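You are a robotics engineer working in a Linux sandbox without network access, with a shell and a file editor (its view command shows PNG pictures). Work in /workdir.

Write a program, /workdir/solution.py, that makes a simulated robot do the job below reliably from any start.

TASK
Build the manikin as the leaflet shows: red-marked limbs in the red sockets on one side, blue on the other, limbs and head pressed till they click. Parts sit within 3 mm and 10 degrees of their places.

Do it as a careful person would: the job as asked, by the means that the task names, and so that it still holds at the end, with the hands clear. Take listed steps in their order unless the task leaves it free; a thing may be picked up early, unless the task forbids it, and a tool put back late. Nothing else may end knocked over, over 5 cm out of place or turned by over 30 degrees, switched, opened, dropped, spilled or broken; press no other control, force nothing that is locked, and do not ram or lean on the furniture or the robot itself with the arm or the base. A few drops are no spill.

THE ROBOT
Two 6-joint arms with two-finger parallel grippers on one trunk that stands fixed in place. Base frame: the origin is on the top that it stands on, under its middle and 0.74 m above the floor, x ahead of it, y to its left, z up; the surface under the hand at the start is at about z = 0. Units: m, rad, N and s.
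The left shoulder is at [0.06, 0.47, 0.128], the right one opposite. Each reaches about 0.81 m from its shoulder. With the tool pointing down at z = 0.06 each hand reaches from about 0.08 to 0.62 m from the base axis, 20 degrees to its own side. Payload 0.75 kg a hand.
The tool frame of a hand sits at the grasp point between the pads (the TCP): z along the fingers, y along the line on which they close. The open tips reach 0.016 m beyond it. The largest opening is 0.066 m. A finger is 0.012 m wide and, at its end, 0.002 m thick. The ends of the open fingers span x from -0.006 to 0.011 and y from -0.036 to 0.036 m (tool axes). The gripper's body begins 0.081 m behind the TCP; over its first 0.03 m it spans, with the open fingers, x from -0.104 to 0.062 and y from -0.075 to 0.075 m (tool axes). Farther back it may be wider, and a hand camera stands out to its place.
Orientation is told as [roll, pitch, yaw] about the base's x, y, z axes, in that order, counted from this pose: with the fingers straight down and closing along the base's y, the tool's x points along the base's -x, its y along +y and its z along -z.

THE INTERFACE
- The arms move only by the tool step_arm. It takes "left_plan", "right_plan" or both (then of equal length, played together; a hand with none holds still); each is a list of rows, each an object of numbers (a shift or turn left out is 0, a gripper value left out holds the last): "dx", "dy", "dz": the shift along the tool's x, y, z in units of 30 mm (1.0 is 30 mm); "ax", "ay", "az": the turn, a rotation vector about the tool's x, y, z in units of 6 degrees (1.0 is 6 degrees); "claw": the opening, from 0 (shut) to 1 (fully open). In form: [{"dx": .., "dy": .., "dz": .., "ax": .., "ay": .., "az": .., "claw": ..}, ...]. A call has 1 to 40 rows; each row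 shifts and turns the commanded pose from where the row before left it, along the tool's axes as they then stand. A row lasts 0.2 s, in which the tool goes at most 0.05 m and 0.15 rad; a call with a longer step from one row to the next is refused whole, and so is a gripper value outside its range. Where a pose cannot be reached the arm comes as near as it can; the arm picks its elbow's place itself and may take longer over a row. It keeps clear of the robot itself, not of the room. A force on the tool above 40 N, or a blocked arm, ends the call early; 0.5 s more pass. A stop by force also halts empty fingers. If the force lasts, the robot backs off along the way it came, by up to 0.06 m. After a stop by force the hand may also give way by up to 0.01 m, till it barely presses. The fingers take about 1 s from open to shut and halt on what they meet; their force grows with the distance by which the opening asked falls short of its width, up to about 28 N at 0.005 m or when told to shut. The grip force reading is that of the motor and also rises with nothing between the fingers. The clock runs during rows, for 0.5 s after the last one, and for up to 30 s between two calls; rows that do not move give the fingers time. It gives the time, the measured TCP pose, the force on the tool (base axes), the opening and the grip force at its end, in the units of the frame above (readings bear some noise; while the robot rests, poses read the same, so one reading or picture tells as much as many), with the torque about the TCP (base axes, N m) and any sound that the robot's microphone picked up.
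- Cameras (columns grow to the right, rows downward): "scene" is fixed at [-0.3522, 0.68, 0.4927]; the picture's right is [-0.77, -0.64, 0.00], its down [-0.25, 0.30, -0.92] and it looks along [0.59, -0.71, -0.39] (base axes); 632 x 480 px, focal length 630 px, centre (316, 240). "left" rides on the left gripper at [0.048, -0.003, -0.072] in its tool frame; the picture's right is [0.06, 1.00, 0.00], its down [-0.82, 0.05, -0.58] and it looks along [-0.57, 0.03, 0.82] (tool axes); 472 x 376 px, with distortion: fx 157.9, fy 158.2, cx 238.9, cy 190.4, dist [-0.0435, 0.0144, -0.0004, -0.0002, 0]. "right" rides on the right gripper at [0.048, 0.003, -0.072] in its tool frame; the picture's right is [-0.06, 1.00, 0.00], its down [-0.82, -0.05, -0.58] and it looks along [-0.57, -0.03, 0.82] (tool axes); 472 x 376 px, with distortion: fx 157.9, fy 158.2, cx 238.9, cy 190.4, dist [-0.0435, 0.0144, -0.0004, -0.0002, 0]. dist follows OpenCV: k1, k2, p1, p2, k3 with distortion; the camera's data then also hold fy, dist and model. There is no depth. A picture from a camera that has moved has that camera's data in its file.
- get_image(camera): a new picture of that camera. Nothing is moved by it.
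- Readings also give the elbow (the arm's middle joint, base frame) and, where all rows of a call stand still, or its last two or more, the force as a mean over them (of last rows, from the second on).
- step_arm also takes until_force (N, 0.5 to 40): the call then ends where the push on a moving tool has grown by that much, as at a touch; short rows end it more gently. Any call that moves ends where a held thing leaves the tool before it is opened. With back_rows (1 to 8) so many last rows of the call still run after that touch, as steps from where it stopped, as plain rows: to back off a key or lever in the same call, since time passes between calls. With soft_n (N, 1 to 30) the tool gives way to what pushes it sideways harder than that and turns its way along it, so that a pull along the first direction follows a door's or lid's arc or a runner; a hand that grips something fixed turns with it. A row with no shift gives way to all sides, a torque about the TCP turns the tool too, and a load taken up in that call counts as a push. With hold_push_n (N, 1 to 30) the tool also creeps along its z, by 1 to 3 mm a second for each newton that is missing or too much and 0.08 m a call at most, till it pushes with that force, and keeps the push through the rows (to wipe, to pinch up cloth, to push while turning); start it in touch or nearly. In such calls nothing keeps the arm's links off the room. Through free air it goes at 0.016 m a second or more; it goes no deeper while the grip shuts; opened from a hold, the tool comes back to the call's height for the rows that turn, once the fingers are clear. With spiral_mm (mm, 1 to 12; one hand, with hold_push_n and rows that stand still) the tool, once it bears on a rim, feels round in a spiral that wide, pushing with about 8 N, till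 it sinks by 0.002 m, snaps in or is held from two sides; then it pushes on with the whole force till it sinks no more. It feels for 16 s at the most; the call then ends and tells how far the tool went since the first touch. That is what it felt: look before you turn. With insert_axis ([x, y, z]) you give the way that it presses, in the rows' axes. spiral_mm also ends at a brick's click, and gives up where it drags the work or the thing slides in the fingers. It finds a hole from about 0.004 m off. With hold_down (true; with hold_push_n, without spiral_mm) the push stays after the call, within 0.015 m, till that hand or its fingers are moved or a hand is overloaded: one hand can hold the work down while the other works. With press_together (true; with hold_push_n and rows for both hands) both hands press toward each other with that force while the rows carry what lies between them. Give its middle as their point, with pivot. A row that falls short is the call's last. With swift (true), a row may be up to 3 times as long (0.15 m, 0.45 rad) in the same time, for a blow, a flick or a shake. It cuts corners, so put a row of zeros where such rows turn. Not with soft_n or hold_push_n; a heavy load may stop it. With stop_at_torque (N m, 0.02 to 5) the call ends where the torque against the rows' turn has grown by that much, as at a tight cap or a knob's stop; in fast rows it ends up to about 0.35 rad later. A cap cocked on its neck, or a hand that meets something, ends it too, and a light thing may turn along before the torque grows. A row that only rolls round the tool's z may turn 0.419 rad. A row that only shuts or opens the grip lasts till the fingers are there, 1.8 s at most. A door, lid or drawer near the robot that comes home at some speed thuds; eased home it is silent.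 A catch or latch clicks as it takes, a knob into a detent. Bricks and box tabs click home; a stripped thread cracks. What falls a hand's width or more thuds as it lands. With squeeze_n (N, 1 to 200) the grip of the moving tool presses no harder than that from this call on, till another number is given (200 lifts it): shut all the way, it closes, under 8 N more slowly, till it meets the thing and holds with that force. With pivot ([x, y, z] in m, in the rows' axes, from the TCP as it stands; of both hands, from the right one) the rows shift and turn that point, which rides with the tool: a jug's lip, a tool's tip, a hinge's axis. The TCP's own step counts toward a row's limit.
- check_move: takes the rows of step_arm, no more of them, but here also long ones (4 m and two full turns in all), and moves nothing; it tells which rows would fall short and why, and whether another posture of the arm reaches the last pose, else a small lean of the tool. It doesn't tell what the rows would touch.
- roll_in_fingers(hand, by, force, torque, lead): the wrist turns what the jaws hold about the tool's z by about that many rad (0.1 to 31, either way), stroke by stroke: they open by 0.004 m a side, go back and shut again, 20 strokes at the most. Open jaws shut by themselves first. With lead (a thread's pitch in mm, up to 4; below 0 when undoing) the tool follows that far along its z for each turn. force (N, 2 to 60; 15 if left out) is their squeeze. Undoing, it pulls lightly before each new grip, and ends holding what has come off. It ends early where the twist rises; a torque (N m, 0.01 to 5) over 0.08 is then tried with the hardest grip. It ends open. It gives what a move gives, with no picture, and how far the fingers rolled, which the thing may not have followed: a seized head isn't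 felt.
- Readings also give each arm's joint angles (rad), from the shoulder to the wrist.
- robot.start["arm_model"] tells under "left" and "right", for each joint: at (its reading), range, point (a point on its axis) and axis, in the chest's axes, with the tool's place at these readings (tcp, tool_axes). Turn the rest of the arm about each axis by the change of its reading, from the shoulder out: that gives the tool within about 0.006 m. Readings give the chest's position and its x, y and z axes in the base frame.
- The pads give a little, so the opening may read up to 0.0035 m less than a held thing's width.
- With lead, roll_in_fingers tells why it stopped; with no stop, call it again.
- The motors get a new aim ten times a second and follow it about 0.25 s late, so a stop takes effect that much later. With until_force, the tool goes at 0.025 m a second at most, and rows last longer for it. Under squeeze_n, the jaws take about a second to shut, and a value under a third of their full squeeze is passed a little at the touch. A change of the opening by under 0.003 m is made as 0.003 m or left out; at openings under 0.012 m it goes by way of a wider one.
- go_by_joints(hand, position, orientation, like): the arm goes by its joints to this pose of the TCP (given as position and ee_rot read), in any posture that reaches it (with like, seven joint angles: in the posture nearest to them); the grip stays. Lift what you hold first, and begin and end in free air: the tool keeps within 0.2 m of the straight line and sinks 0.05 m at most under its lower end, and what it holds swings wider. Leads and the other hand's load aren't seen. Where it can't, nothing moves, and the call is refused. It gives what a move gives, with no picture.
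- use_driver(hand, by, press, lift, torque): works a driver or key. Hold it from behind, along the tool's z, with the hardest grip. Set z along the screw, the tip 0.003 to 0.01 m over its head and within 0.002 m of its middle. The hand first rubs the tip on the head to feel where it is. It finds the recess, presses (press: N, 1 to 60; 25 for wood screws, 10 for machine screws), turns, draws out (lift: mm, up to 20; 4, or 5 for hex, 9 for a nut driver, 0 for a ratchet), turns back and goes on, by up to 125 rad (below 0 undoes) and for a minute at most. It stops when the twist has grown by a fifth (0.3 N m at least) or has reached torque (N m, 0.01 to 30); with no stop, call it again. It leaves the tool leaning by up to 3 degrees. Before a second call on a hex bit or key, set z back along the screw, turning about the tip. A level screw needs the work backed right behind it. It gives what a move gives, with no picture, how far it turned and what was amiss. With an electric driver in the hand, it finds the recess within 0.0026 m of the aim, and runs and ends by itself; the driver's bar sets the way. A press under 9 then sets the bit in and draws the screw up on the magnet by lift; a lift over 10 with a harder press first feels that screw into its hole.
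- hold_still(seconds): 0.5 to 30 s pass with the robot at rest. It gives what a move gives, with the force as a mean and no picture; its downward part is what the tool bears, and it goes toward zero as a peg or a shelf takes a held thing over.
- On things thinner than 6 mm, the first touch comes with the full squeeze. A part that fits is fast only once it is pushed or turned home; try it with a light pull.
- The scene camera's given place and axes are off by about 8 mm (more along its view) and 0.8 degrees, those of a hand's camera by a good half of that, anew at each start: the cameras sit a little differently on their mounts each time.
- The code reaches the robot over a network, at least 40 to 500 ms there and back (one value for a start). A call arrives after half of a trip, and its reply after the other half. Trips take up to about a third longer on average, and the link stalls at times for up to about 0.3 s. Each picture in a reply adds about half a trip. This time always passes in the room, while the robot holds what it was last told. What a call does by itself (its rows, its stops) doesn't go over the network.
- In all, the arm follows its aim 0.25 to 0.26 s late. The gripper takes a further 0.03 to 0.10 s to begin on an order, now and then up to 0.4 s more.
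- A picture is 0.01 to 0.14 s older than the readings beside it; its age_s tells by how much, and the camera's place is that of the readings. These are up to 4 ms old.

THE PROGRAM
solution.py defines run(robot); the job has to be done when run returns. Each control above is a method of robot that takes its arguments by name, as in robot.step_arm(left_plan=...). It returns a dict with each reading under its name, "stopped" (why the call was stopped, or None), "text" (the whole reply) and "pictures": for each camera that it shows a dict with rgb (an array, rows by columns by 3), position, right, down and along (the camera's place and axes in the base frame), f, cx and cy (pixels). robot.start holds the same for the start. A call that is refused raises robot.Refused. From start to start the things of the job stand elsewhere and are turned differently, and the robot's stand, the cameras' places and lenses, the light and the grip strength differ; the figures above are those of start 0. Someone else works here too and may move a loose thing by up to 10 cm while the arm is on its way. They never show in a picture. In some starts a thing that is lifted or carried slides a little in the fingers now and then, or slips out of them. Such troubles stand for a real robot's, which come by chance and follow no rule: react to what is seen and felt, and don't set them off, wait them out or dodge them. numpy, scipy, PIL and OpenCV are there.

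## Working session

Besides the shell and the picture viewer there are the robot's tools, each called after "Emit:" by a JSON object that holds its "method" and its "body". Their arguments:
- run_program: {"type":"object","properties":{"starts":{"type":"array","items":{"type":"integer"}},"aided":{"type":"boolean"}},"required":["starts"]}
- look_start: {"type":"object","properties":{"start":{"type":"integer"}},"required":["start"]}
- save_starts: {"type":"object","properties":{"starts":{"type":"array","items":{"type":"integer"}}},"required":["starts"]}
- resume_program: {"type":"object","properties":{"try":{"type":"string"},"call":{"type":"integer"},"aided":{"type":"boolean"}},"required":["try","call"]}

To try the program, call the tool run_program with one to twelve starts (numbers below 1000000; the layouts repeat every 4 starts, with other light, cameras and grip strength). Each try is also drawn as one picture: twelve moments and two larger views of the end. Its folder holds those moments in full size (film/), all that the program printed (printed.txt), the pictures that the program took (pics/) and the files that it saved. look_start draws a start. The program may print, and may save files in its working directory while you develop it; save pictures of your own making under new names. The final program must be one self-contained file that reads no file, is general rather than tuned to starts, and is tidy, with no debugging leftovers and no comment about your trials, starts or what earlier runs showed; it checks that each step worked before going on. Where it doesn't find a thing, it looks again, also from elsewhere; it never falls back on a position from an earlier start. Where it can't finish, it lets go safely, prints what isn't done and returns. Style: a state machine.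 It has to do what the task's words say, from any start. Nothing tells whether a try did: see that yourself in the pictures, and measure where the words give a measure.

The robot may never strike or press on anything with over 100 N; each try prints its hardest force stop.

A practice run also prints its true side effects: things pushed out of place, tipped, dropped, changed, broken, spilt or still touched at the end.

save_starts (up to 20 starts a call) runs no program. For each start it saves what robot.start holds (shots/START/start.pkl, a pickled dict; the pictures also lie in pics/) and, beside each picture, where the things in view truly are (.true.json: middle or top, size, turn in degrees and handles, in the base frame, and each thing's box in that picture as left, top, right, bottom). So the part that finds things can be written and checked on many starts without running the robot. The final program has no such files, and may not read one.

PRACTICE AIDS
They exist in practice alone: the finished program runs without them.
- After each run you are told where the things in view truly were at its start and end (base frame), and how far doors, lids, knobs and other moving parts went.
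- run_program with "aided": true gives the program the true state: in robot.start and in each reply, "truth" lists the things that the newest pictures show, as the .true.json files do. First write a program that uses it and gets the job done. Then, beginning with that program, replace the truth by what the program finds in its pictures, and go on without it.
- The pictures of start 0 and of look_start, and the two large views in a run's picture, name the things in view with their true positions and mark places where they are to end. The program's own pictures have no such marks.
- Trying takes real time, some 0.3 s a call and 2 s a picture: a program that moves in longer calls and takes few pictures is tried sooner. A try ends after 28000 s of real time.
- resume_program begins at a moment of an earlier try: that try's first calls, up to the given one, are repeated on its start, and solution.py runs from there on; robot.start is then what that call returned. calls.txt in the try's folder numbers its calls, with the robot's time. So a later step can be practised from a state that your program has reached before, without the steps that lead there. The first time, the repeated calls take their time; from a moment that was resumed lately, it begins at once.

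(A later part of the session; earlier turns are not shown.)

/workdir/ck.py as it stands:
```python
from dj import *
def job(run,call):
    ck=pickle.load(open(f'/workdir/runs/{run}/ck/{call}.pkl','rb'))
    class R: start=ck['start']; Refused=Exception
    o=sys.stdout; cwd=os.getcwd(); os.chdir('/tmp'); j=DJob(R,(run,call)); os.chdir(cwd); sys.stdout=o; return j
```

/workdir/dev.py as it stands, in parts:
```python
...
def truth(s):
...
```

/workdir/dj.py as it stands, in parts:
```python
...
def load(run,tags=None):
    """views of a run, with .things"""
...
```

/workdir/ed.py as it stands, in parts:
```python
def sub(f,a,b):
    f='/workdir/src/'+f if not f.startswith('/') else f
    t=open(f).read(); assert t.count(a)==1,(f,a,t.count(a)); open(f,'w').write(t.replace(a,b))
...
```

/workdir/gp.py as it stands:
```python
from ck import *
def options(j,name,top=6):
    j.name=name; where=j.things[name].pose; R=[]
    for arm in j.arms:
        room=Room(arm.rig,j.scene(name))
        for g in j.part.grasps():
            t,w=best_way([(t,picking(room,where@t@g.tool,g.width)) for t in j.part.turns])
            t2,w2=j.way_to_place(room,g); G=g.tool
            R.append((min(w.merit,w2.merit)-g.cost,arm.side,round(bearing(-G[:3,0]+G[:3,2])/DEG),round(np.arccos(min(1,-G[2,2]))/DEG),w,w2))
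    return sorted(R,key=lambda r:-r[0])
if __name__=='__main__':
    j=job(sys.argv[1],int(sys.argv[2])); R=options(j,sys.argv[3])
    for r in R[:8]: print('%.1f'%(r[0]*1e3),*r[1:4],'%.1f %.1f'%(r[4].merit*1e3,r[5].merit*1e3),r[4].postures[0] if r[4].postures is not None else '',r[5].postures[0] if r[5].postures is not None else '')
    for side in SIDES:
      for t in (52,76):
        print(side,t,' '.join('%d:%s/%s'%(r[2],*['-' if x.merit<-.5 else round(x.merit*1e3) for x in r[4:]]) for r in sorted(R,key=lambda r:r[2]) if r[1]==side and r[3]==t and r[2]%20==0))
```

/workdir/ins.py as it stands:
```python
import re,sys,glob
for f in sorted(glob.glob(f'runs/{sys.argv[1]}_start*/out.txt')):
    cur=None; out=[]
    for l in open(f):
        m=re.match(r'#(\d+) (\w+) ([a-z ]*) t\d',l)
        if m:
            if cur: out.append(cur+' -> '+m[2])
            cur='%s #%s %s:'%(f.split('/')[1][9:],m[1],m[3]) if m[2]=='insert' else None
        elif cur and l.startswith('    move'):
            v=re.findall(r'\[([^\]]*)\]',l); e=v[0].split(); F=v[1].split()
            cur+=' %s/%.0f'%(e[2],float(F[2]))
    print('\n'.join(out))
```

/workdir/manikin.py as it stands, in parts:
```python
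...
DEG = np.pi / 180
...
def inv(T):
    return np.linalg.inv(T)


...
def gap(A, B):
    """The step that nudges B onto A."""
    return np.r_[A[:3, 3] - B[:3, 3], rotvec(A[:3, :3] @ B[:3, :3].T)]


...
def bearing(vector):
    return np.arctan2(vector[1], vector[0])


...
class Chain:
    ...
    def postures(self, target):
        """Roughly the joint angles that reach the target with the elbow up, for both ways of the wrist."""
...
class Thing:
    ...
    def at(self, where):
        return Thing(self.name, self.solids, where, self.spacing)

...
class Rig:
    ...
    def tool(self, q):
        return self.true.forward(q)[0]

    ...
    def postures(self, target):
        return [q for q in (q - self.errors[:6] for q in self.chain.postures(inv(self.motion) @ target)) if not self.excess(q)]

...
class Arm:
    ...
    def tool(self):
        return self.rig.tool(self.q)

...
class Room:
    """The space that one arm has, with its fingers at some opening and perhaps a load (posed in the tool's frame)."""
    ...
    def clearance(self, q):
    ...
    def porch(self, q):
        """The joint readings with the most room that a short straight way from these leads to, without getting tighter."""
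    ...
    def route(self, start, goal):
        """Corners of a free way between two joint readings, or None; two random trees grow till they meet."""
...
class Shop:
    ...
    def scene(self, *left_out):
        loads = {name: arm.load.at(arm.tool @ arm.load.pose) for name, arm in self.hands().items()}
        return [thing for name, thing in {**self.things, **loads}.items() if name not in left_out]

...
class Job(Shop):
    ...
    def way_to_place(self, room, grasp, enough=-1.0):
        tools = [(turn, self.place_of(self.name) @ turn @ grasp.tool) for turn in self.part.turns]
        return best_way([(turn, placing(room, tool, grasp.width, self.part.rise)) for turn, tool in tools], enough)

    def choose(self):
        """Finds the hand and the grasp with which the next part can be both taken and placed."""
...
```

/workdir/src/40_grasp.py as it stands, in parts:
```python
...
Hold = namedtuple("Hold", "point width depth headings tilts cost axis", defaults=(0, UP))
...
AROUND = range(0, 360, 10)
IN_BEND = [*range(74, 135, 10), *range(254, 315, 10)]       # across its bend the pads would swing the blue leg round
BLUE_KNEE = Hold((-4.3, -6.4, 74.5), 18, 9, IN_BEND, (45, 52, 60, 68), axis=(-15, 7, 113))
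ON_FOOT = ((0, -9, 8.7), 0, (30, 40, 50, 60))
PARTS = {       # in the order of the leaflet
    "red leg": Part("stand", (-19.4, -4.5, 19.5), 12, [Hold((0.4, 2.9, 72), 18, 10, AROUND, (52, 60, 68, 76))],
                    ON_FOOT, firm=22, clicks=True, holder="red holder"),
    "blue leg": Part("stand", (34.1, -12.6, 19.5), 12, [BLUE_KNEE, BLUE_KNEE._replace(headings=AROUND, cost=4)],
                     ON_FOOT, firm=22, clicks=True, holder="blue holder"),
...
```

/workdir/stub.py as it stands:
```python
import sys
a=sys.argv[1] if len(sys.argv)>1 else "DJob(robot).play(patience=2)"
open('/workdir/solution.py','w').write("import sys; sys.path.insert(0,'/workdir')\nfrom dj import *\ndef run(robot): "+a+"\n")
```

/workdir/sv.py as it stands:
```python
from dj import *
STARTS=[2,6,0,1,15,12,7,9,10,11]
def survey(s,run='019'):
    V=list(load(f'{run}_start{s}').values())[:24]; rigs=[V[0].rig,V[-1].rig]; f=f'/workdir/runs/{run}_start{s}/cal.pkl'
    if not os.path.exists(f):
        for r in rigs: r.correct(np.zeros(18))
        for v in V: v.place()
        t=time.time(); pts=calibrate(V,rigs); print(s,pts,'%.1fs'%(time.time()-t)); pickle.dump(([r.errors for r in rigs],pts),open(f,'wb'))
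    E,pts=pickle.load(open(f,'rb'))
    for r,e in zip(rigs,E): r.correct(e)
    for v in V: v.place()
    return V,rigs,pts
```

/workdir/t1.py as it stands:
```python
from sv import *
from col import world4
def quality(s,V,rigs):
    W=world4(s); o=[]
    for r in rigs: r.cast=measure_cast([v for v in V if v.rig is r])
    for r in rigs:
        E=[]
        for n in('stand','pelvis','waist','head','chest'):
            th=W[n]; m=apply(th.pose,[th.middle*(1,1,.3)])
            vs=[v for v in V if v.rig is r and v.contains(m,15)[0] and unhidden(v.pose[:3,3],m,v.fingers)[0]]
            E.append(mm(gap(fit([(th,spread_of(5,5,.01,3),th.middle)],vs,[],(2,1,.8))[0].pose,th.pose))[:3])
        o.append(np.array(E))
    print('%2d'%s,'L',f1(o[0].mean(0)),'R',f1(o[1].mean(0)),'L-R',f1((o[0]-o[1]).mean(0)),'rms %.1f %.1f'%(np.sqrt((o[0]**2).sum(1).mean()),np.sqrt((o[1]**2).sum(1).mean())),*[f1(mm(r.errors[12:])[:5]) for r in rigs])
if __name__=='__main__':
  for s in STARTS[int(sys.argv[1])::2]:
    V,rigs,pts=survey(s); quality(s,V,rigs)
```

```bash
cd /workdir && export OMP_NUM_THREADS=1 && cat > /tmp/t.py <<'E'
from ck import *
j=job('022_start3',99); arm=j.arm
grasp = j.grasp._replace(tool=inv(arm.load.pose))
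j.turn, j.way = j.way_to_place(Room(arm.rig, j.scene(j.name)), grasp)
print(j.way.merit, j.way.postures[0])
room=j.room(arm); q=j.way.postures[0]
t=time.time(); a,b=room.porch(arm.q),room.porch(q); print(room.clearance(arm.q),room.clearance(a),room.clearance(q),room.clearance(b),mm(gap(arm.rig.tool(b),arm.rig.tool(q))))
c=room.route(a,b); print(c and len(c),time.time()-t)
E
PYTHONPATH=. python /tmp/t.py
```

```text
Traceback (most recent call last):
  File "/tmp/t.py", line 1, in <module>
    from ck import *
  File "/workdir/ck.py", line 1, in <module>
    from dj import *
  File "/workdir/dj.py", line 2, in <module>
    from dv import *
  File "/workdir/dv.py", line 2, in <module>
    from manikin import *
  File "/workdir/manikin.py", line 6, in <module>
    import cv2
ModuleNotFoundError: No module named 'cv2'
```

```bash
cd /workdir && export OMP_NUM_THREADS=1 && cp /tmp/t.py t1.py && python t1.py
```

```text
0.0024215762273670444 [ 1.07  0.28  2.02 -0.55 -0.43  0.43]
0.018323075082167784 0.018323075082167784 0.001314377295485962 0.001314377295485962 [0. 0. 0. 0. 0. 0.]
None 2.2911670207977295
```

```bash
cd /workdir && export OMP_NUM_THREADS=1 && python - <<'E'
from ed import *
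sub('40_grasp.py','''IN_BEND = [*range(74, 135, 10), *range(254, 315, 10)]       # across its bend the pads would swing the blue leg round
''','''IN_BEND = [*range(74, 135, 10), *range(254, 305, 10)]       # across its bend the pads would swing the blue leg round
''')
sub('40_grasp.py','''[Hold((0.4, 2.9, 72), 18, 10, AROUND, (52, 60, 68, 76))]''','''[Hold((0.4, 2.9, 72), 18, 10, range(-110, 131, 10), (52, 60, 68, 76))]''')
sub('40_grasp.py','''BLUE_KNEE._replace(headings=AROUND, cost=4)''','''BLUE_KNEE._replace(headings=range(0, 301, 10), cost=4)''')
sub('40_grasp.py','''PARTS = {       # in the order of the leaflet
''','''PARTS = {       # in the order of the leaflet; no leg is held so that the rod would stand between the fingers
''')
E
python build.py && cat > /tmp/t.py <<'E'
from ck import *
j=job('022_start3',79); j.choose(); arm=j.arm; G=j.grasp.tool; print(arm.side,bearing(-G[:3,0]+G[:3,2])/DEG,np.arccos(min(1,-G[2,2]))/DEG,j.way.merit)
arm.q=j.way.postures[-1]; arm.load=j.things[j.name].at(inv(G)); arm.opening=.016; j.stowed.remove(j.name)
j.turn, j.way = j.way_to_place(Room(arm.rig, j.scene(j.name)), j.grasp)
print(j.way.merit, j.way.postures[0])
room=j.room(arm); q=j.way.postures[0]
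t=time.time(); a,b=room.porch(arm.q),room.porch(q); print(room.clearance(arm.q),room.clearance(a),room.clearance(q),room.clearance(b),mm(gap(arm.rig.tool(b),arm.rig.tool(q))))
c=room.route(a,b); print(c and len(c),time.time()-t)
E
cp /tmp/t.py t1.py && python t1.py; python stub.py "DJob(robot).play(patience=3)"; rm -rf src_025; cp -r src src_025
```

```text
left -50.0 59.99999999999999 0.004826734738294477
0.0014915668821351067 [ 0.7   0.56  1.43  1.06  1.53 -2.05]
0.015000387071495928 0.015000387071495928 0.0013183084255847786 0.022996655440959194 [20.87 15.5  14.98 -0.    0.   -0.  ]
2 0.23221611976623535
```

Emit:
{"method": "run_program", "body": {"starts": [1,2,3,5,13,14,16,19], "aided": true}}

```text
start 1: the program ran to its end; ended at 1112 s after 734 calls; force stops 0; side effects: none; picture: runs/025_start1/film.png
truly, at the start (base frame, m): manikin stand middle [0.299, 0.053, 0.149], turned -72.0 degrees; manikin pelvis middle [0.15, 0.027, 0.016], turned -83.0 degrees; manikin chest middle [0.039, 0.165, 0.029], turned -53.0 degrees; manikin neck middle [0.131, -0.047, 0.008], turned -103.0 degrees; straight manikin leg middle [0.332, 0.247, 0.084], turned -69.0 degrees; bent manikin leg middle [0.338, -0.088, 0.084], turned -121.0 degrees; raised manikin arm middle [0.293, 0.356, 0.15], turned -69.0 degrees; hanging manikin arm middle [0.267, -0.188, 0.07], turned -121.0 degrees; manikin head middle [0.048, -0.128, 0.02], turned -117.0 degrees; limb holder middle [0.306, -0.135, 0.053], turned -121.0 degrees; leaflet middle [0.532, 0.031, 0.133], turned -88.0 degrees; limb holder middle [0.318, 0.29, 0.053], turned -69.0 degrees
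truly, at the end (base frame, m): manikin stand middle [0.297, 0.052, 0.149], turned -70.0 degrees; manikin pelvis middle [0.297, 0.052, 0.177], turned -70.0 degrees; manikin waist ball middle [0.297, 0.051, 0.202], turned -165.0 degrees; manikin chest middle [0.297, 0.052, 0.24], turned -70.0 degrees; manikin neck middle [0.297, 0.052, 0.277], turned -7.0 degrees; straight manikin leg middle [0.285, 0.068, 0.084], turned -70.0 degrees; bent manikin leg middle [0.296, 0.025, 0.084], turned -70.0 degrees; raised manikin arm middle [0.277, 0.11, 0.3], turned -71.0 degrees; hanging manikin arm middle [0.311, -0.006, 0.22], turned -72.0 degrees; manikin head middle [0.297, 0.052, 0.304], turned -32.0 degrees; limb holder middle [0.317, 0.29, 0.053], turned -71.0 degrees; ink pad middle [0.065, -0.72, 0.147], turned -90.0 degrees

start 2: the program ran to its end; ended at 1237 s after 776 calls; force stops 0; side effects: none; picture: runs/025_start2/film.png
truly, at the start (base frame, m): manikin stand middle [0.24, -0.018, 0.149], turned -97.0 degrees; manikin pelvis middle [0.111, -0.026, 0.016], turned -107.0 degrees; manikin waist ball middle [0.105, 0.062, 0.009], turned -103.0 degrees; manikin chest middle [0.016, 0.186, 0.029], turned -102.0 degrees; manikin neck middle [0.025, -0.164, 0.008], turned -94.0 degrees; straight manikin leg middle [0.206, 0.203, 0.084], turned -107.0 degrees; bent manikin leg middle [0.232, -0.179, 0.084], turned -103.0 degrees; raised manikin arm middle [0.242, 0.313, 0.15], turned -107.0 degrees; hanging manikin arm middle [0.197, -0.297, 0.07], turned -103.0 degrees; manikin head middle [0.032, -0.23, 0.02], turned -91.0 degrees; limb holder middle [0.222, 0.245, 0.053], turned -107.0 degrees; limb holder middle [0.218, -0.235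, 0.053], turned -103.0 degrees; leaflet middle [0.443, 0.067, 0.133], turned -92.0 degrees
truly, at the end (base frame, m): manikin stand middle [0.24, -0.018, 0.149], turned -97.0 degrees; manikin pelvis middle [0.24, -0.018, 0.177], turned -96.0 degrees; manikin waist ball middle [0.24, -0.018, 0.202], turned -47.0 degrees; manikin chest middle [0.24, -0.018, 0.24], turned -96.0 degrees; manikin neck middle [0.241, -0.018, 0.277], turned 75.0 degrees; straight manikin leg middle [0.236, 0.002, 0.084], turned -98.0 degrees; bent manikin leg middle [0.227, -0.042, 0.084], turned -99.0 degrees; raised manikin arm middle [0.246, 0.044, 0.299], turned -95.0 degrees; hanging manikin arm middle [0.228, -0.077, 0.22], turned -95.0 degrees; manikin head middle [0.24, -0.018, 0.304], turned 109.0 degrees; limb holder middle [0.222, 0.245, 0.053], turned -107.0 degrees; limb holder middle [0.218, -0.236, 0.053], turned -104.0 degrees

start 3: the program ran to its end; ended at 1480 s after 889 calls; force stops 0; side effects: none; picture: runs/025_start3/film.png
truly, at the start (base frame, m): manikin stand middle [0.282, 0.024, 0.149], turned -93.0 degrees; manikin pelvis middle [0.166, -0.008, 0.016], turned -77.0 degrees; manikin waist ball middle [0.108, 0.078, 0.009], turned -115.0 degrees; manikin chest middle [0.154, 0.269, 0.029], turned -79.0 degrees; manikin neck middle [0.164, -0.104, 0.008], turned -115.0 degrees; straight manikin leg middle [0.316, 0.171, 0.084], turned -56.0 degrees; bent manikin leg middle [0.287, -0.147, 0.084], turned -114.0 degrees; raised manikin arm middle [0.254, 0.268, 0.15], turned -56.0 degrees; hanging manikin arm middle [0.231, -0.256, 0.07], turned -114.0 degrees; limb holder middle [0.262, -0.198, 0.053], turned -114.0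 degrees; leaflet middle [0.509, 0.065, 0.133], turned -87.0 degrees; limb holder middle [0.293, 0.209, 0.053], turned -56.0 degrees
truly, at the end (base frame, m): manikin stand middle [0.282, 0.024, 0.149], turned -93.0 degrees; manikin pelvis middle [0.282, 0.024, 0.177], turned -93.0 degrees; manikin waist ball middle [0.281, 0.024, 0.202], turned -176.0 degrees; manikin chest middle [0.282, 0.024, 0.24], turned -98.0 degrees; manikin neck middle [0.282, 0.024, 0.277], turned 8.0 degrees; straight manikin leg middle [0.276, 0.043, 0.084], turned -94.0 degrees; bent manikin leg middle [0.27, -0.001, 0.084], turned -94.0 degrees; raised manikin arm middle [0.254, 0.268, 0.15], turned -56.0 degrees; hanging manikin arm middle [0.267, -0.034, 0.22], turned -98.0 degrees; manikin head middle [0.282, 0.024, 0.305], turned 53.0 degrees; ink pad middle [0.065, -0.72, 0.147], turned -90.0 degrees; limb holder middle [0.293, 0.209, 0.053], turned -56.0 degrees; limb holder middle [0.263, -0.2, 0.053], turned -114.0 degrees

start 5: the program ran to its end; ended at 1205 s after 782 calls; force stops 0; side effects: none; picture: runs/025_start5/film.png
truly, at the start (base frame, m): manikin stand middle [0.299, 0.053, 0.149], turned -72.0 degrees; manikin pelvis middle [0.15, 0.027, 0.016], turned -83.0 degrees; manikin chest middle [0.039, 0.165, 0.029], turned -53.0 degrees; manikin neck middle [0.131, -0.047, 0.008], turned -103.0 degrees; straight manikin leg middle [0.332, 0.247, 0.084], turned -69.0 degrees; bent manikin leg middle [0.338, -0.088, 0.084], turned -121.0 degrees; raised manikin arm middle [0.293, 0.356, 0.15], turned -69.0 degrees; hanging manikin arm middle [0.267, -0.188, 0.07], turned -121.0 degrees; manikin head middle [0.048, -0.128,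 0.02], turned -117.0 degrees; limb holder middle [0.306, -0.135, 0.053], turned -121.0 degrees; leaflet middle [0.532, 0.031, 0.133], turned -88.0 degrees; limb holder middle [0.318, 0.29, 0.053], turned -69.0 degrees
truly, at the end (base frame, m): manikin stand middle [0.299, 0.052, 0.149], turned -72.0 degrees; manikin pelvis middle [0.299, 0.052, 0.177], turned -71.0 degrees; manikin waist ball middle [0.299, 0.052, 0.202], turned -152.0 degrees; manikin chest middle [0.299, 0.052, 0.24], turned -72.0 degrees; manikin neck middle [0.299, 0.052, 0.277], turned -6.0 degrees; straight manikin leg middle [0.287, 0.068, 0.084], turned -73.0 degrees; bent manikin leg middle [0.297, 0.025, 0.084], turned -73.0 degrees; raised manikin arm middle [0.279, 0.111, 0.299], turned -72.0 degrees; hanging manikin arm middle [0.312, -0.006, 0.221], turned -71.0 degrees; manikin head middle [0.299, 0.051, 0.305], turned -48.0 degrees; limb holder middle [0.318, 0.29, 0.053], turned -69.0 degrees

start 13: the program ran to its end; ended at 1578 s after 996 calls; force stops 0; side effects: none; picture: runs/025_start13/film.png
truly, at the start (base frame, m): manikin stand middle [0.299, 0.053, 0.149], turned -72.0 degrees; manikin pelvis middle [0.15, 0.027, 0.016], turned -83.0 degrees; manikin waist ball middle [0.071, 0.064, 0.009], turned -104.0 degrees; manikin chest middle [0.039, 0.165, 0.029], turned -53.0 degrees; manikin neck middle [0.131, -0.047, 0.008], turned -103.0 degrees; straight manikin leg middle [0.332, 0.247, 0.084], turned -69.0 degrees; bent manikin leg middle [0.338, -0.088, 0.084], turned -121.0 degrees; raised manikin arm middle [0.293, 0.356, 0.15], turned -69.0 degrees; hanging manikin arm middle [0.267, -0.188, 0.07], turned -121.0 degrees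; manikin head middle [0.048, -0.128, 0.02], turned -117.0 degrees; limb holder middle [0.306, -0.135, 0.053], turned -121.0 degrees; leaflet middle [0.532, 0.031, 0.133], turned -88.0 degrees; limb holder middle [0.318, 0.29, 0.053], turned -69.0 degrees
truly, at the end (base frame, m): manikin stand middle [0.3, 0.052, 0.149], turned -73.0 degrees; manikin pelvis middle [0.3, 0.052, 0.177], turned -71.0 degrees; manikin waist ball middle [0.3, 0.052, 0.202], turned -148.0 degrees; manikin chest middle [0.3, 0.052, 0.24], turned -73.0 degrees; manikin neck middle [0.3, 0.052, 0.277], turned 120.0 degrees; straight manikin leg middle [0.288, 0.069, 0.084], turned -73.0 degrees; bent manikin leg middle [0.298, 0.025, 0.084], turned -72.0 degrees; raised manikin arm middle [0.283, 0.112, 0.3], turned -75.0 degrees; hanging manikin arm middle [0.311, -0.007, 0.22], turned -74.0 degrees; manikin head middle [0.299, 0.053, 0.305], turned -20.0 degrees; limb holder middle [0.314, 0.292, 0.053], turned -72.0 degrees; ink pad middle [0.065, -0.72, 0.147], turned -90.0 degrees

start 14: the program ran to its end; ended at 1204 s after 750 calls; force stops 0; side effects: none; picture: runs/025_start14/film.png
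truly, at the start (base frame, m): manikin stand middle [0.24, -0.018, 0.149], turned -97.0 degrees; manikin pelvis middle [0.111, -0.026, 0.016], turned -107.0 degrees; manikin waist ball middle [0.105, 0.062, 0.009], turned -103.0 degrees; manikin chest middle [0.016, 0.186, 0.029], turned -102.0 degrees; manikin neck middle [0.025, -0.164, 0.008], turned -94.0 degrees; straight manikin leg middle [0.206, 0.203, 0.084], turned -107.0 degrees; bent manikin leg middle [0.232, -0.179, 0.084], turned -103.0 degrees; raised manikin arm middle [0.242, 0.313, 0.15], turned -107.0 degrees; hanging manikin arm middle [0.197, -0.297, 0.07], turned -103.0 degrees; manikin head middle [0.032, -0.23, 0.02], turned -91.0 degrees; limb holder middle [0.218, -0.235, 0.053], turned -103.0 degrees; limb holder middle [0.222, 0.245, 0.053], turned -107.0 degrees; leaflet middle [0.443, 0.067, 0.133], turned -92.0 degrees
truly, at the end (base frame, m): manikin stand middle [0.24, -0.017, 0.149], turned -97.0 degrees; manikin pelvis middle [0.24, -0.017, 0.177], turned -97.0 degrees; manikin waist ball middle [0.24, -0.017, 0.202], turned -51.0 degrees; manikin chest middle [0.24, -0.017, 0.24], turned -96.0 degrees; manikin neck middle [0.241, -0.018, 0.277], turned 47.0 degrees; straight manikin leg middle [0.236, 0.002, 0.084], turned -97.0 degrees; bent manikin leg middle [0.227, -0.042, 0.084], turned -97.0 degrees; raised manikin arm middle [0.246, 0.045, 0.299], turned -96.0 degrees; hanging manikin arm middle [0.228, -0.076, 0.221], turned -96.0 degrees; manikin head middle [0.24, -0.018, 0.304], turned 95.0 degrees; limb holder middle [0.221, 0.245, 0.053], turned -107.0 degrees; limb holder middle [0.218, -0.236, 0.053], turned -104.0 degrees

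start 16: the program ran to its end; ended at 1278 s after 783 calls; force stops 0; side effects: mk arm blue is still touched; picture: runs/025_start16/film.png
truly, at the start (base frame, m): manikin stand middle [0.22, 0.08, 0.149], turned -89.0 degrees; manikin pelvis middle [0.131, -0.045, 0.016], turned -117.0 degrees; manikin chest middle [0.04, 0.226, 0.029], turned -58.0 degrees; manikin neck middle [0.156, -0.145, 0.008], turned -112.0 degrees; straight manikin leg middle [0.27, 0.218, 0.084], turned -85.0 degrees; bent manikin leg middle [0.244, -0.094, 0.084], turned -91.0 degrees; raised manikin arm middle [0.261, 0.333, 0.15], turned -85.0 degrees; hanging manikin arm middle [0.235, -0.216, 0.07], turned -91.0 degrees; manikin head middle [0.047, -0.185, 0.02], turned -123.0 degrees; leaflet middle [0.485, 0.155, 0.133], turned -88.0 degrees; limb holder middle [0.268, 0.263, 0.053], turned -85.0 degrees; limb holder middle [0.242, -0.151, 0.053], turned -91.0 degrees
truly, at the end (base frame, m): manikin stand middle [0.221, 0.08, 0.149], turned -89.0 degrees; manikin pelvis middle [0.221, 0.08, 0.177], turned -91.0 degrees; manikin waist ball middle [0.221, 0.08, 0.202], turned -68.0 degrees; manikin chest middle [0.22, 0.08, 0.24], turned -90.0 degrees; manikin neck middle [0.22, 0.08, 0.277], turned -174.0 degrees; straight manikin leg middle [0.214, 0.099, 0.084], turned -89.0 degrees; bent manikin leg middle [0.21, 0.054, 0.084], turned -88.0 degrees; raised manikin arm middle [0.261, 0.333, 0.15], turned -85.0 degrees; hanging manikin arm middle [0.356, -0.498, 0.286], turned -74.0 degrees; manikin head middle [0.221, 0.08, 0.304], turned -114.0 degrees; limb holder middle [0.268, 0.263, 0.053], turned -85.0 degrees; ink pad middle [0.065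, -0.72, 0.147], turned -90.0 degrees; leaflet middle [0.485, 0.155, 0.133], turned -88.0 degrees

start 19: the program ran to its end; ended at 1585 s after 962 calls; force stops 0; side effects: none; picture: runs/025_start19/film.png
truly, at the start (base frame, m): manikin stand middle [0.282, 0.024, 0.149], turned -93.0 degrees; manikin pelvis middle [0.166, -0.008, 0.016], turned -77.0 degrees; manikin waist ball middle [0.108, 0.078, 0.009], turned -115.0 degrees; manikin chest middle [0.154, 0.269, 0.029], turned -79.0 degrees; manikin neck middle [0.164, -0.104, 0.008], turned -115.0 degrees; straight manikin leg middle [0.316, 0.171, 0.084], turned -56.0 degrees; bent manikin leg middle [0.287, -0.147, 0.084], turned -114.0 degrees; raised manikin arm middle [0.254, 0.268, 0.15], turned -56.0 degrees; hanging manikin arm middle [0.231, -0.256, 0.07], turned -114.0 degrees; manikin head middle [0.152, -0.272, 0.02], turned -74.0 degrees; leaflet middle [0.509, 0.065, 0.133], turned -87.0 degrees; limb holder middle [0.262, -0.198, 0.053], turned -114.0 degrees; limb holder middle [0.293, 0.209, 0.053], turned -56.0 degrees
truly, at the end (base frame, m): manikin stand middle [0.281, 0.024, 0.149], turned -94.0 degrees; manikin pelvis middle [0.282, 0.024, 0.177], turned -95.0 degrees; manikin waist ball middle [0.281, 0.023, 0.202], turned -59.0 degrees; manikin chest middle [0.282, 0.024, 0.24], turned -90.0 degrees; manikin neck middle [0.282, 0.024, 0.277], turned 173.0 degrees; straight manikin leg middle [0.276, 0.043, 0.084], turned -94.0 degrees; bent manikin leg middle [0.269, -0.001, 0.084], turned -93.0 degrees; raised manikin arm middle [0.254, 0.268, 0.15], turned -56.0 degrees; hanging manikin arm middle [0.277, -0.036, 0.22], turned -87.0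 degrees; manikin head middle [0.282, 0.024, 0.305], turned 39.0 degrees; ink pad middle [0.065, -0.72, 0.147], turned -90.0 degrees; limb holder middle [0.293, 0.209, 0.053], turned -56.0 degrees; limb holder middle [0.263, -0.199, 0.053], turned -114.0 degrees
```

```bash
cd /workdir; for s in 1 2 3 5 13 14 16 19; do echo "== $s"; grep -h -E "TROUBLE|MOVED|END|CRASH" runs/025_start$s/out.txt | cut -c1-200; done; python ins.py 025 | cut -c1-150 | tail -100
```

```text
== 1
END ['red leg', 'blue leg', 'pelvis', 'waist', 'chest', 'neck', 'head', 'blue arm', 'red arm'] []
== 2
END ['red leg', 'blue leg', 'pelvis', 'waist', 'chest', 'neck', 'head', 'blue arm', 'red arm'] []
== 3
!!MOVED #316 waist [0.108, 0.078, 0.009] -115.0 0 -> [0.159, 0.072, 0.009] -115.0 0
TROUBLE #319 reach waist the waist does not stand as it seemed to
TROUBLE #729 reach red arm the left arm finds no free way
TROUBLE #808 reach red arm the left arm finds no free way
TROUBLE #886 choose red arm no grasp for the red arm
END ['red leg', 'blue leg', 'pelvis', 'waist', 'chest', 'neck', 'head', 'blue arm'] []
== 5
END ['red leg', 'blue leg', 'pelvis', 'waist', 'chest', 'neck', 'head', 'blue arm', 'red arm'] []
== 13
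TROUBLE #234 carry pelvis the pelvis has slipped out of the fingers
END ['red leg', 'blue leg', 'pelvis', 'waist', 'chest', 'neck', 'head', 'blue arm', 'red arm'] []
== 14
END ['red leg', 'blue leg', 'pelvis', 'waist', 'chest', 'neck', 'head', 'blue arm', 'red arm'] []
== 16
TROUBLE #661 align blue arm the blue arm is held too far askew
TROUBLE #703 carry blue arm no way to the place of the blue arm
TROUBLE #740 carry blue arm no way to the place of the blue arm
TROUBLE #780 carry blue arm no way to the place of the blue arm
END ['red leg', 'blue leg', 'pelvis', 'waist', 'chest', 'neck', 'head'] []
== 19
!!MOVED #502 head [0.152, -0.272, 0.02] -74.0 0 -> [0.103, -0.258, 0.02] -69.0 0
TROUBLE #505 reach head the head does not stand as it seemed to
TROUBLE #804 reach red arm the left arm finds no free way
TROUBLE #881 reach red arm the left arm finds no free way
TROUBLE #959 choose red arm no grasp for the red arm
END ['red leg', 'blue leg', 'pelvis', 'waist', 'chest', 'neck', 'head', 'blue arm'] []
1 #384 chest: 2./5 5./6 4.3/5 2.3/4 14.8/9 -> press
1 #450 neck: -3.9/7 -3.7/6 -2.2/7 -2.7/7 -0.6/8 -> press
1 #504 head: 1.4/10 4.5/10 7.4/12 10.1/12 -> press
1 #533 head: 1.1/10 4.7/12 6.7/12 9.4/13 -> press
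1 #615 blue arm: -0.2/8 3.1/9 3.9/7 7.7/10 -> press
1 #700 red arm: 0.7/5 4.4/6 0.8/4 1.6/5 2./5 -> press
13 #113 red leg: -0.3/2 3.2/6 2.2/4 1.4/4 -> press
13 #167 blue leg: 4.6/-0 6.4/3 9.4/5 -> withdraw
13 #182 blue leg: 0.8/-4 4.4/2 5.4/2 6.6/3 -> press
13 #347 pelvis: 1.1/5 5.4/9 9.2/10 -> withdraw
13 #357 pelvis: 3.3/4 5.7/3 9.8/8 -> withdraw
13 #379 pelvis: 3.7/2 5.5/6 9.7/9 -> withdraw
13 #408 pelvis: 2.1/4 4.4/5 8.3/7 12.2/7 -> withdraw
13 #420 pelvis: 3./4 5.4/7 9.5/8 -> withdraw
13 #432 pelvis: 4.7/0 5.4/5 8.8/6 12.6/9 -> withdraw
13 #462 pelvis: 2.6/4 4.6/2 8.1/7 12./8 -> withdraw
13 #487 pelvis: 1.3/3 3.9/6 7.8/8 11.5/9 -> press
13 #555 waist: 5.2/5 4.4/6 7.6/11 11.1/12 -> press
13 #576 waist: -0.3/8 3.5/9 4.8/9 5./7 3.1/7 2.6/6 9.8/6 -> press
13 #648 chest: 0.1/5 -2.5/5 -2./6 0.8/6 3.8/4 2.9/7 2.3/3 3.7/4 -> press
13 #709 neck: -0.1/10 3./9 6.9/10 2.6/8 1.6/7 -> press
13 #772 head: 0.8/8 3.4/9 7.2/10 10./10 -> press
13 #838 blue arm: 1.6/10 5.5/9 9.4/12 -> withdraw
13 #860 blue arm: 0.5/7 3.9/8 7.7/10 -> press
13 #886 blue arm: -0.3/9 -1./9 1.4/9 4.4/9 4.5/9 -> press
13 #970 red arm: 5.3/4 4.8/4 7.3/6 -> press
14 #111 red leg: 3./2 3./4 4.1/3 3.6/3 -> press
14 #174 blue leg: -0./4 -0.1/3 0.3/4 1.5/5 -> press
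14 #229 pelvis: 1.6/4 3.6/7 6.3/5 10.3/10 -> press
14 #247 pelvis: 1.4/6 2.8/4 3.9/4 3.5/4 8.4/7 27.8/14 -> press
14 #314 waist: -0.8/2 3.2/8 7.4/9 11.2/10 -> press
14 #378 chest: 1.6/1 -0.5/9 -0.1/9 -0.3/9 0.8/7 0.5/6 2.4/6 3.8/4 -> press
14 #436 neck: 0.3/8 -1.9/8 -2.2/8 -0./8 1.2/7 -> press
14 #491 head: 1.5/8 4.1/11 8./12 10.4/12 -> press
14 #519 head: 0.6/-1 4.1/10 8./11 10.7/13 -> press
14 #537 head: 0.2/12 4./12 7.3/12 6.5/12 -> press
14 #610 blue arm: 1.4/5 1.4/5 2./6 2.4/6 2.9/4 -> press
14 #693 red arm: 1./4 3.2/5 0.3/4 4.1/6 4.5/6 -> press
16 #109 red leg: 2.7/3 2.4/4 3./3 3.2/3 -> press
16 #170 blue leg: 1./5 3.6/7 1.3/4 1.2/4 -> press
16 #231 pelvis: -1.5/4 2.1/9 -0.3/5 -0.4/4 0.2/5 -0.7/4 1.7/4 0.3/5 2./5 0.1/5 1.1/7 -> press
16 #301 waist: 1.6/4 4.8/8 8.2/11 8.9/9 22.2/17 -> press
16 #364 chest: 1.5/5 2.7/11 1.8/10 1.9/9 1.9/8 3.3/7 1.3/5 2.2/5 -> press
16 #428 neck: -3.5/6 -3.4/7 -2.8/8 -3.8/6 0./8 -> press
16 #485 head: 3./5 4.6/7 7.9/7 10.6/9 -> press
16 #507 head: 1.7/7 5.3/7 8.9/10 -> withdraw
16 #523 head: 0.7/7 3.5/8 6.9/8 7.9/8 -> press
16 #596 blue arm: 0.5/7 4.3/8 7.9/2 -> withdraw
16 #619 blue arm: -1.8/11 0.1/8 2./10 5.9/12 -> press
16 #644 blue arm: -> withdraw
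19 #110 red leg: 0.8/4 4./7 1.6/5 1.8/6 -> press
19 #172 blue leg: 2.5/3 3.2/4 2.4/4 2.2/3 -> press
19 #233 pelvis: 4.4/3 2.9/3 5.5/6 9.5/8 -> press
19 #299 waist: 2.2/4 4./4 3.4/4 4./5 4.7/3 6.5/4 6.5/3 5.8/4 6.1/5 -> press
19 #364 chest: 2.7/5 6.6/5 10.6/7 -> withdraw
19 #383 chest: 2.6/3 5.8/2 9.6/7 -> withdraw
19 #401 chest: 3.8/3 6.5/6 4.3/4 5.2/4 17.6/7 -> press
19 #470 neck: -0.8/5 -2./6 0.2/6 0.4/6 -0.2/5 -> press
19 #619 head: 0.6/8 4.3/8 8./10 10.9/10 -> press
19 #643 head: 0.7/7 4.5/8 7.9/9 10.7/9 -> press
19 #668 head: 1.8/10 5.8/10 8.3/10 11./12 -> press
19 #751 blue arm: 3.1/6 3.8/8 1.2/7 2.8/8 3.3/8 -> press
2 #111 red leg: 2.1/3 6./6 9.9/11 -> withdraw
2 #119 red leg: 1.3/4 5./8 3./3 2.2/3 -> press
2 #174 blue leg: 2.7/2 3.5/4 7.1/7 4.9/6 -> press
2 #235 pelvis: 0.3/4 2.9/6 6./7 6.1/3 3.1/4 4.5/4 4.9/5 5.2/5 5.2/4 5.5/6 4.3/4 -> press
2 #300 waist: 2.9/4 2.5/5 4.3/5 3.3/4 3.5/4 6.7/3 9.1/5 -> press
2 #359 chest: -0.1/9 2.4/10 1.9/8 0.4/8 0.5/6 0.6/6 1.6/6 1.1/4 -> press
2 #426 neck: -0.7/8 -0.5/6 -0.4/7 1.3/6 0.2/6 -> press
2 #476 head: 0.6/10 4.6/11 7.1/14 10./14 -> press
2 #505 head: 2.6/9 4.2/9 7.6/8 10.1/10 -> press
2 #529 head: -0.3/10 3.6/11 7./12 9.6/13 -> press
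2 #608 blue arm: 1.7/6 2.3/6 1.4/5 3./5 3.5/6 -> press
2 #677 red arm: 5.1/1 5.3/4 9./5 -> withdraw
2 #700 red arm: 0.8/5 4.7/6 8.3/8 -> withdraw
2 #722 red arm: 4.1/2 4.5/3 8.3/6 -> withdraw
2 #754 red arm: 0.7/5 3.6/6 1./4 1.2/4 1.7/5 -> press
3 #112 red leg: 1.6/4 5.5/6 9.1/9 -> withdraw
3 #128 red leg: 2./-0 5.8/4 9.7/6 -> withdraw
3 #147 red leg: 2.9/-1 4.1/2 6./4 7.3/5 -> press
3 #205 blue leg: -0.5/3 1.3/4 1.4/4 1.4/4 -> press
3 #265 pelvis: 1.4/3 3.2/4 6.8/6 9.8/7 -> press
3 #432 waist: -0.1/6 2.7/9 6.5/10 2.5/5 2.4/4 0.5/3 -0.1/4 -0.2/3 0.1/5 -> press
3 #491 chest: 4.4/1 4.7/3 5.2/4 5.9/4 5./4 7.9/5 7.9/5 6./2 -> press
3 #555 neck: -0.5/10 3.5/11 7.4/12 10.6/13 -> press
3 #605 head: 0.6/9 4.1/9 7.4/12 9.5/12 -> press
3 #680 blue arm: 1.2/8 4.9/9 8.7/11 -> withdraw
3 #698 blue arm: -1.2/11 2./10 3.7/8 4.6/12 4.9/11 -> press
5 #110 red leg: 2.2/4 3.7/6 2.8/3 2.4/4 -> press
5 #171 blue leg: 3./0 4.4/4 4.1/3 3.6/4 -> press
5 #236 pelvis: 0.5/4 3.2/6 2.5/5 0.9/5 2.2/5 1.4/5 1.3/6 2.1/6 2.6/5 1.2/6 2./6 -> press
5 #305 waist: -3.2/5 -3.7/6 -6.8/7 -8.3/6 -7.2/4 -4.3/4 -4.5/4 1.9/4 2.5/4 -> press
5 #376 chest: 2.2/3 2.4/6 3.5/5 3.7/7 7.9/7 3.9/4 7.5/6 6.3/4 -> press
5 #442 neck: -1.4/8 0.1/7 -1.5/8 -0.8/7 -0.5/7 -> press
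5 #498 head: 0.4/3 4.2/11 7.9/11 10.4/11 -> press
5 #521 head: -0.3/10 3.2/9 6.6/11 9.6/12 -> press
5 #550 head: 2.9/10 4.5/9 7.9/10 10.6/11 -> press
5 #588 head: -0.2/10 3.7/12 7./12 9.3/13 -> press
5 #672 blue arm: -5.9/6 -4.6/6 -1.6/7 1.8/8 2.2/8 -> press
5 #733 red arm: 1.6/3 4.1/4 3.4/5 4.7/4 3.4/4 -> press
```

```bash
cd /workdir && export OMP_NUM_THREADS=1 && python - <<'E'
import dev
t=dev.truth(0)
for n in t: print(n,t[n]['size'])
E
awk '/^#5[5-9][0-9] |^#6[0-6][0-9] /{p=1} /^#703/{p=0} p' runs/025_start16/out.txt | cut -c1-150 | sed -n 1,110p
```

```text
stand [0.14, 0.14, 0.297]
pelvis [0.064, 0.04, 0.032]
waist ball [0.034, 0.034, 0.018]
chest [0.086, 0.043, 0.058]
neck [0.02, 0.02, 0.015]
straight leg [0.025, 0.035, 0.153]
bent leg [0.035, 0.043, 0.153]
raised arm [0.074, 0.02, 0.119]
hanging arm [0.067, 0.032, 0.109]
head [0.032, 0.032, 0.04]
leaflet [0.42, 0.193, 0.265]
limb holderR [0.15, 0.07, 0.105]
limb holderL [0.15, 0.07, 0.105]
#561 check head t921 real913 w0.0 
   fit head 562,563 0.38/59 [0.2 -0. -6.  0.  0.2 -0. ] vs truth [0.6 0.3 1.9] yaw 114 tilt 0.5/3
   fit stand 562,563 0.36/84 [0.2 -1.1 0.1 0.  0. -0. ] vs truth [0.5 -1.6 -0.3] yaw -0 tilt 0.0/0
#563 choose head t921 real915 w0.0 
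#563 reach blue arm t921 real916 w0.0 right h175 t20 m5.1 q[0.8 -0.3 2.2 0.2 1. -0.7]
    move #571 r [-1.9 -0.8 -2.3 -0.5 0.5 0.2] F [-1.9 -1.5 0.3] w36.9 
   fit blue arm 572 0.33/92 [3.6 -2.  2.1 -0.2 0.6 -1.9] vs truth [0. -1.7 2.5] yaw -3 tilt 1.1/2
    move #573 r [2.1 2.1 2.  0.6 -0.3 0. ] F [0.9 -0.5 3.4] w36.9 
   fit blue arm 572,574 0.35/207 [-0.3 -1.4 1.2 0.4 -0.3 -0.3] vs truth [-0.1 -2.8 3.5] yaw -3 tilt 1.4/2
    settle 1 [0.5 0.2 -0.4 -0.  0.1 -0.1]
#575 take blue arm t939 real930 w36.9 
      #576 t942 r {'squeeze_n': 4} F [5.5, 6.2, 0.7] w 0.0192
    move #577 r [0.6 0.1 -0.6 -0.4 -0.1 0.2] F [0.6 0.4 -6. ] w19.2 
      #578 t946 r {'squeeze_n': 200} F [1.6, 2.2, -3.3] w 0.0183
    move #579 r [-0.6 0.1 -0.2 0.1 0.1 -0.2] F [2.8 0.8 -5.5] w18.3 
   rising blue arm 0.16
   rising blue holder -0.20
   fit blue arm 580 0.33/116 [1.4 -1.4 -0.7 -7.5 -0.8 -2.6] vs truth [0.9 -5.6 4.7] yaw -6 tilt 6.4/1
   fit blue holder 580 0.43/51 [0.9 -2.  0.3 -0. -0.  0.8] vs truth [0.3 0.3 0.9] yaw -0 tilt 0.0/0
#580 carry blue arm t948 real939 w18.3 
#586 align blue arm t958 real949 w18.3 
    move #587 r [-0.6 0.8 2.1 0.1 -0.1 0.3] F [0.8 2.9 4.1] w18.3 
   fit blue arm 588,592,596 0.32/208 [-1.2 3.3 -2.5 4.5 3.1 3.7] vs truth [-0.3 -1.2 0.7] yaw -2 tilt 5.4/6
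   fit stand 588,592,596 0.37/312 [-0.1 0.7 0.5 -0. -0. -0.4] vs truth [0.4 -0.9 0.2] yaw -0 tilt 0.0/0
   fit chest 588,592,596 0.28/181 [-0.1 0.6 0.2 0. -0.4 1.1] vs truth [0.2 -1.  0.5] yaw 1 tilt 0.4/0
#596 insert blue arm t980 real971 w18.3 off [-3.8 -2.4 19.2 -3.7 4.3 3.1]
    settle 2 [0.3 -0.4 0.6 0. -0.2 0.2]
    settle 4 [2.3 -0.2 -0.7 -0. -0.2 -0.2]
   fit blue arm 603,604 0.31/158 [0.5 0.1 -0.2 0.1 0.2 -0.4] vs truth [-0.1 -0.3 0.6] yaw -2 tilt 0.5/2
   fit stand 603,604 0.36/247 [-0. -0. 0. -0. -0. 0.] vs truth [0.4 -0.9 0.2] yaw -0 tilt 0.0/0
   fit chest 603,604 0.29/95 [-0.2 0.1 0. -0. -0.1 -0.3] vs truth [-0. -1.  0.5] yaw 1 tilt 0.5/0
    settle 4 [-0.9 -1.1 6.8 0.4 -0.3 0.1]
   fit blue arm 609,610 0.33/148 [0.2 0. -0.3 0.1 0.1 -0.4] vs truth [1.1 -0.7 -0.1] yaw -2 tilt 0.8/3
   fit stand 609,610 0.38/243 [-0.1 -0.  0.1 -0. -0.  0. ] vs truth [0.3 -0.9 0.3] yaw -0 tilt 0.0/0
   fit chest 609,610 0.26/94 [0.1 -0.  0. -0. -0. -0.1] vs truth [0.1 -1.  0.5] yaw 1 tilt 0.5/0
    settle 5 [0.4 0.7 -0.9 -0.1 -0.3 0.3]
    move #616 r [-0.5 0.1 0.5 0.2 0. -0.2] F [6.3 15.5 7.2] w18.3 
    move #617 r [-0.7 -0.6 4.3 0.7 -0.1 -0.2] F [5.7 14.  7.8] w18.3 
    move #618 r [-0.8 -0.9 7.9 1. -0.3 -0.3] F [1.2 2.3 2. ] w18.3 
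#618 withdraw blue arm t1004 real997 w18.3 
    move #619 r [-1.5 -1.8 8.2 0.9 -0. -0.1] F [-2. -8.5 -6.9] w18.3 
#619 insert blue arm t1006 real999 w18.3 off [2. -1.8 29.9 0.3 1.9 -0.4]
    settle 2 [-0.2 -0.1 3.3 0.4 -0.4 0.1]
    settle 4 [1.2 -1.  2.1 -0.2 -0.1 -0.1]
   fit blue arm 626,627 0.30/160 [0.6 0.9 0.3 1.8 -0.5 -0.5] vs truth [0.7 -1.3 0.1] yaw -3 tilt 1.9/5
   fit stand 626,627 0.36/257 [0.2 -0. -0. -0.  0.  0. ] vs truth [0.5 -1.  0.3] yaw -0 tilt 0.0/0
   fit chest 626,627 0.29/96 [-0.2 0.1 0.  0. -0.1 -1. ] vs truth [-0.2 -0.9 0.6] yaw 2 tilt 0.6/0
    settle 4 [2.5 -0.8 -1.3 -0.3 -0. -0.2]
   fit blue arm 632,633 0.32/166 [0.2 0.1 -0.  0.7 -0.1 -0.3] vs truth [1.1 -0.5 0. ] yaw -4 tilt 0.8/3
   fit stand 632,633 0.35/266 [-0. -0. 0. -0. -0. 0.] vs truth [0.5 -1.  0.3] yaw -0 tilt 0.0/0
   fit chest 632,633 0.28/94 [0.  0.  0.  0. -0. -0.5] vs truth [-0.2 -0.9 0.6] yaw 1 tilt 0.7/0
    settle 2 [0.6 0.  0.8 0.3 0. -0.2]
    move #636 r [1.7 -0.1 -1.8 -0.3 0. -0.1] F [3.7 11.8 11.1] w18.3 
    move #637 r [2.4 -1.1 0.1 -0.3 -0. -0. ] F [3.9 10.1 8.5] w18.3 
    move #638 r [2.9 -2.1 2. -0.3 -0.1 -0.2] F [4.3 10.6 10.1] w18.3 
    move #639 r [2.7 -2.3 5.9 0.6 -0.4 -0.2] F [3.4 10. 12.2] w18.3 
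#639 press blue arm t1027 real1025 w18.3 off [2.  3.  6.5 0.3 0.6 -0.2]
    lean #640 4 [0. -0.5 6.5 1.1 -0.3 0.4] F [3. 12.8 15.2] w18.3
    lean #641 0 [0.2 0.  0.1 0.1 -0.  0.3] F [0.4 1.7 0.1] w18.3
   fit blue arm 642,643 0.30/143 [0.9 0.1 0.2 5.5 -0.7 -1.7] vs truth [0.4 0. -1. ] yaw -4 tilt 7.6/9
   fit stand 642,643 0.37/282 [-0.  0.1 0.  0. -0.  0.1] vs truth [0.5 0.1 0.3] yaw -0 tilt 0.0/0
   fit chest 642,643 0.26/85 [-0.1 -0.  0.1 0.1 -0.1 0.9] vs truth [0.7 0. 0.7] yaw -2 tilt 0.7/1
#643 withdraw blue arm t1030 real1034 w18.3 
    move #644 r [-0.2 -1.9 -0.3 -0.3 0.1 0.2] F [-5.4 -11.8 -7.9] w18.3 
#644 insert blue arm t1033 real1038 w18.3 off [3.9 3.6 21.  1.1 6.9 -1.9]
    settle 0 [2.4 -6.7 -0.7 6.9 -1.2 -1.9]
    settle 4 [-1.3 -1.6 4.6 0.1 -0.  0. ]
   fit blue arm 649,650 0.25/154 [-0.  1.8 0.4 2.5 -0.2 -0.2] vs truth [0.5 -3.1 -0.5] yaw -4 tilt 2.8/8
   fit stand 649,650 0.38/248 [-0. -0.2 0. -0. -0.  0. ] vs truth [0.5 -1.1 0.4] yaw -0 tilt 0.0/0
   fit chest 649,650 0.25/88 [0.1 0. -0.  0.  0. -0.1] vs truth [0.8 -0.9 0.6] yaw -1 tilt 0.7/0
    settle 0 [-1.5 -0.9 4.7 2.6 -0.2 -0.1]
   fit blue arm 651,652 0.28/151 [0.1 0.4 0.2 1. -0.4 -0. ] vs truth [0.8 -2.  0.2] yaw -4 tilt 3.9/8
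   fit stand 651,652 0.37/253 [-0.  0.1 0. -0. -0. -0. ] vs truth [0.4 -1.  0.4] yaw -0 tilt 0.0/0
   fit chest 651,652 0.25/88 [0.1 0.1 -0.1 0.  0.  0. ] vs truth [1. -0.9 0.5] yaw -1 tilt 0.7/0
    settle 0 [-2.3 -1.6 5.8 3.6 -0.6 -0.2]
#652 withdraw blue arm t1038 real1045 w18.3 
    move #653 r [0.3 1. -8.4 -0.7 0.3 -0.1] F [5.9 19.7 9. ] w18.3 
#653 align blue arm t1041 real1046 w18.3 
    move #653 r [-1.5  0.1 -10.  3.  -0.3 -0.2] F [5.9 19.7 9. ] w18.3 FAILED
   fit blue arm 654,657,661 0.33/202 [-3.1 -1.  1.9 3.1 -0.4 3.7] vs truth [-0.6 -0.8 -0. ] yaw -0 tilt 6.6/8
   fit stand 654,657,661 0.40/311 [-0.  0.5 0.3 -0. -0. -0.2] vs truth [0.4 -0.5 0.8] yaw -0 tilt 0.0/0
   fit chest 654,657,661 0.29/197 [0.1 0.1 0.2 0.3 -0.1 1.5] vs truth [1. -1.  0.7] yaw 1 tilt 0.9/0
TROUBLE #661 align blue arm the blue arm is held too far askew
  truth {'name': 'hanging manikin arm', 'centre': [0.212, 0.024, 0.234], 'size': [0.067, 0.032, 0.109], 'yaw': -87.0, 'tilt': 8, 'foot_top_z': [0.174,
Trouble: the blue arm is held too far askew
#664 survey blue arm t1061 real1068 w18.3 
   found leaflet vs truth [1.7 -2.3 -0.1] yaw -0 tilt 0.0/0
   found stand vs truth [1. -1.1 0.3] yaw 0 tilt 0.0/0
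   found red holder vs truth [1.9 -0.6 0.4] yaw 0 tilt 0.0/0
   found blue holder vs truth [0.7 -1.4 -0.1] yaw -1 tilt 0.0/0
```

```bash
cd /workdir && export OMP_NUM_THREADS=1 && grep -n -E "red arm" runs/025_start3/out.txt | cut -c1-170 | head; python gp.py 025_start3 $(grep -E "reach red arm" runs/025_start3/out.txt | head -1 | sed 's/#\([0-9]*\).*/\1/') "red arm" | head -8
```

```text
447:#727 reach red arm t1181 real1117 w66.1 left h-20 t80 m3.8 q[-0.1 -0.1 2.8 -1.5 -1.4 0.4]
448:TROUBLE #729 reach red arm the left arm finds no free way
451:#732 survey red arm t1188 real1124 w36.9 
456:#807 choose red arm t1328 real1224 w66.1 
457:#807 reach red arm t1328 real1224 w66.1 left h-20 t80 m3.8 q[-0.1 -0.1 2.8 -1.5 -1.4 0.4]
458:TROUBLE #808 reach red arm the left arm finds no free way
461:#811 survey red arm t1339 real1233 w36.9 
466:#886 choose red arm t1469 real1321 w66.1 
467:TROUBLE #886 choose red arm no grasp for the red arm
3.4 left -20 80 3.8 3.4 [-0.14 -0.11  2.82 -1.48 -1.38  0.42] [ 0.61  0.13  1.71 -1.65 -1.37  1.3 ]
3.1 left -20 85 4.2 3.1 [-0.16  0.03  2.83 -1.45 -1.48  0.27] [ 0.6   0.15  1.75 -1.55 -1.4   1.22]
3.0 left -20 75 3.3 3.0 [-0.11 -0.23  2.8  -1.54 -1.29  0.58] [ 0.62  0.12  1.67  1.4   1.35 -1.77]
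3.0 left -15 80 3.0 3.4 [-0.12 -0.17  2.89 -1.38 -1.34  0.41] [ 0.62  0.08  1.78 -1.62 -1.27  1.29]
3.0 left -15 75 3.1 3.0 [-0.08 -0.31  2.86 -1.44 -1.23  0.59] [ 0.63  0.07  1.74 -1.72 -1.25  1.38]
2.9 left -15 85 3.3 2.9 [-0.14 -0.02  2.9  -1.34 -1.46  0.24] [ 0.61  0.1   1.83 -1.52 -1.31  1.21]
2.8 left -15 90 3.6 2.8 [-0.14  0.16  2.9  -1.32 -1.58  0.07] [ 0.61  0.12  1.86 -1.42 -1.35  1.13]
2.7 left -15 70 3.4 2.7 [-0.03 -0.42  2.83 -1.52 -1.12  0.77] [ 0.65  0.06  1.69  1.31  1.25 -1.67]
```

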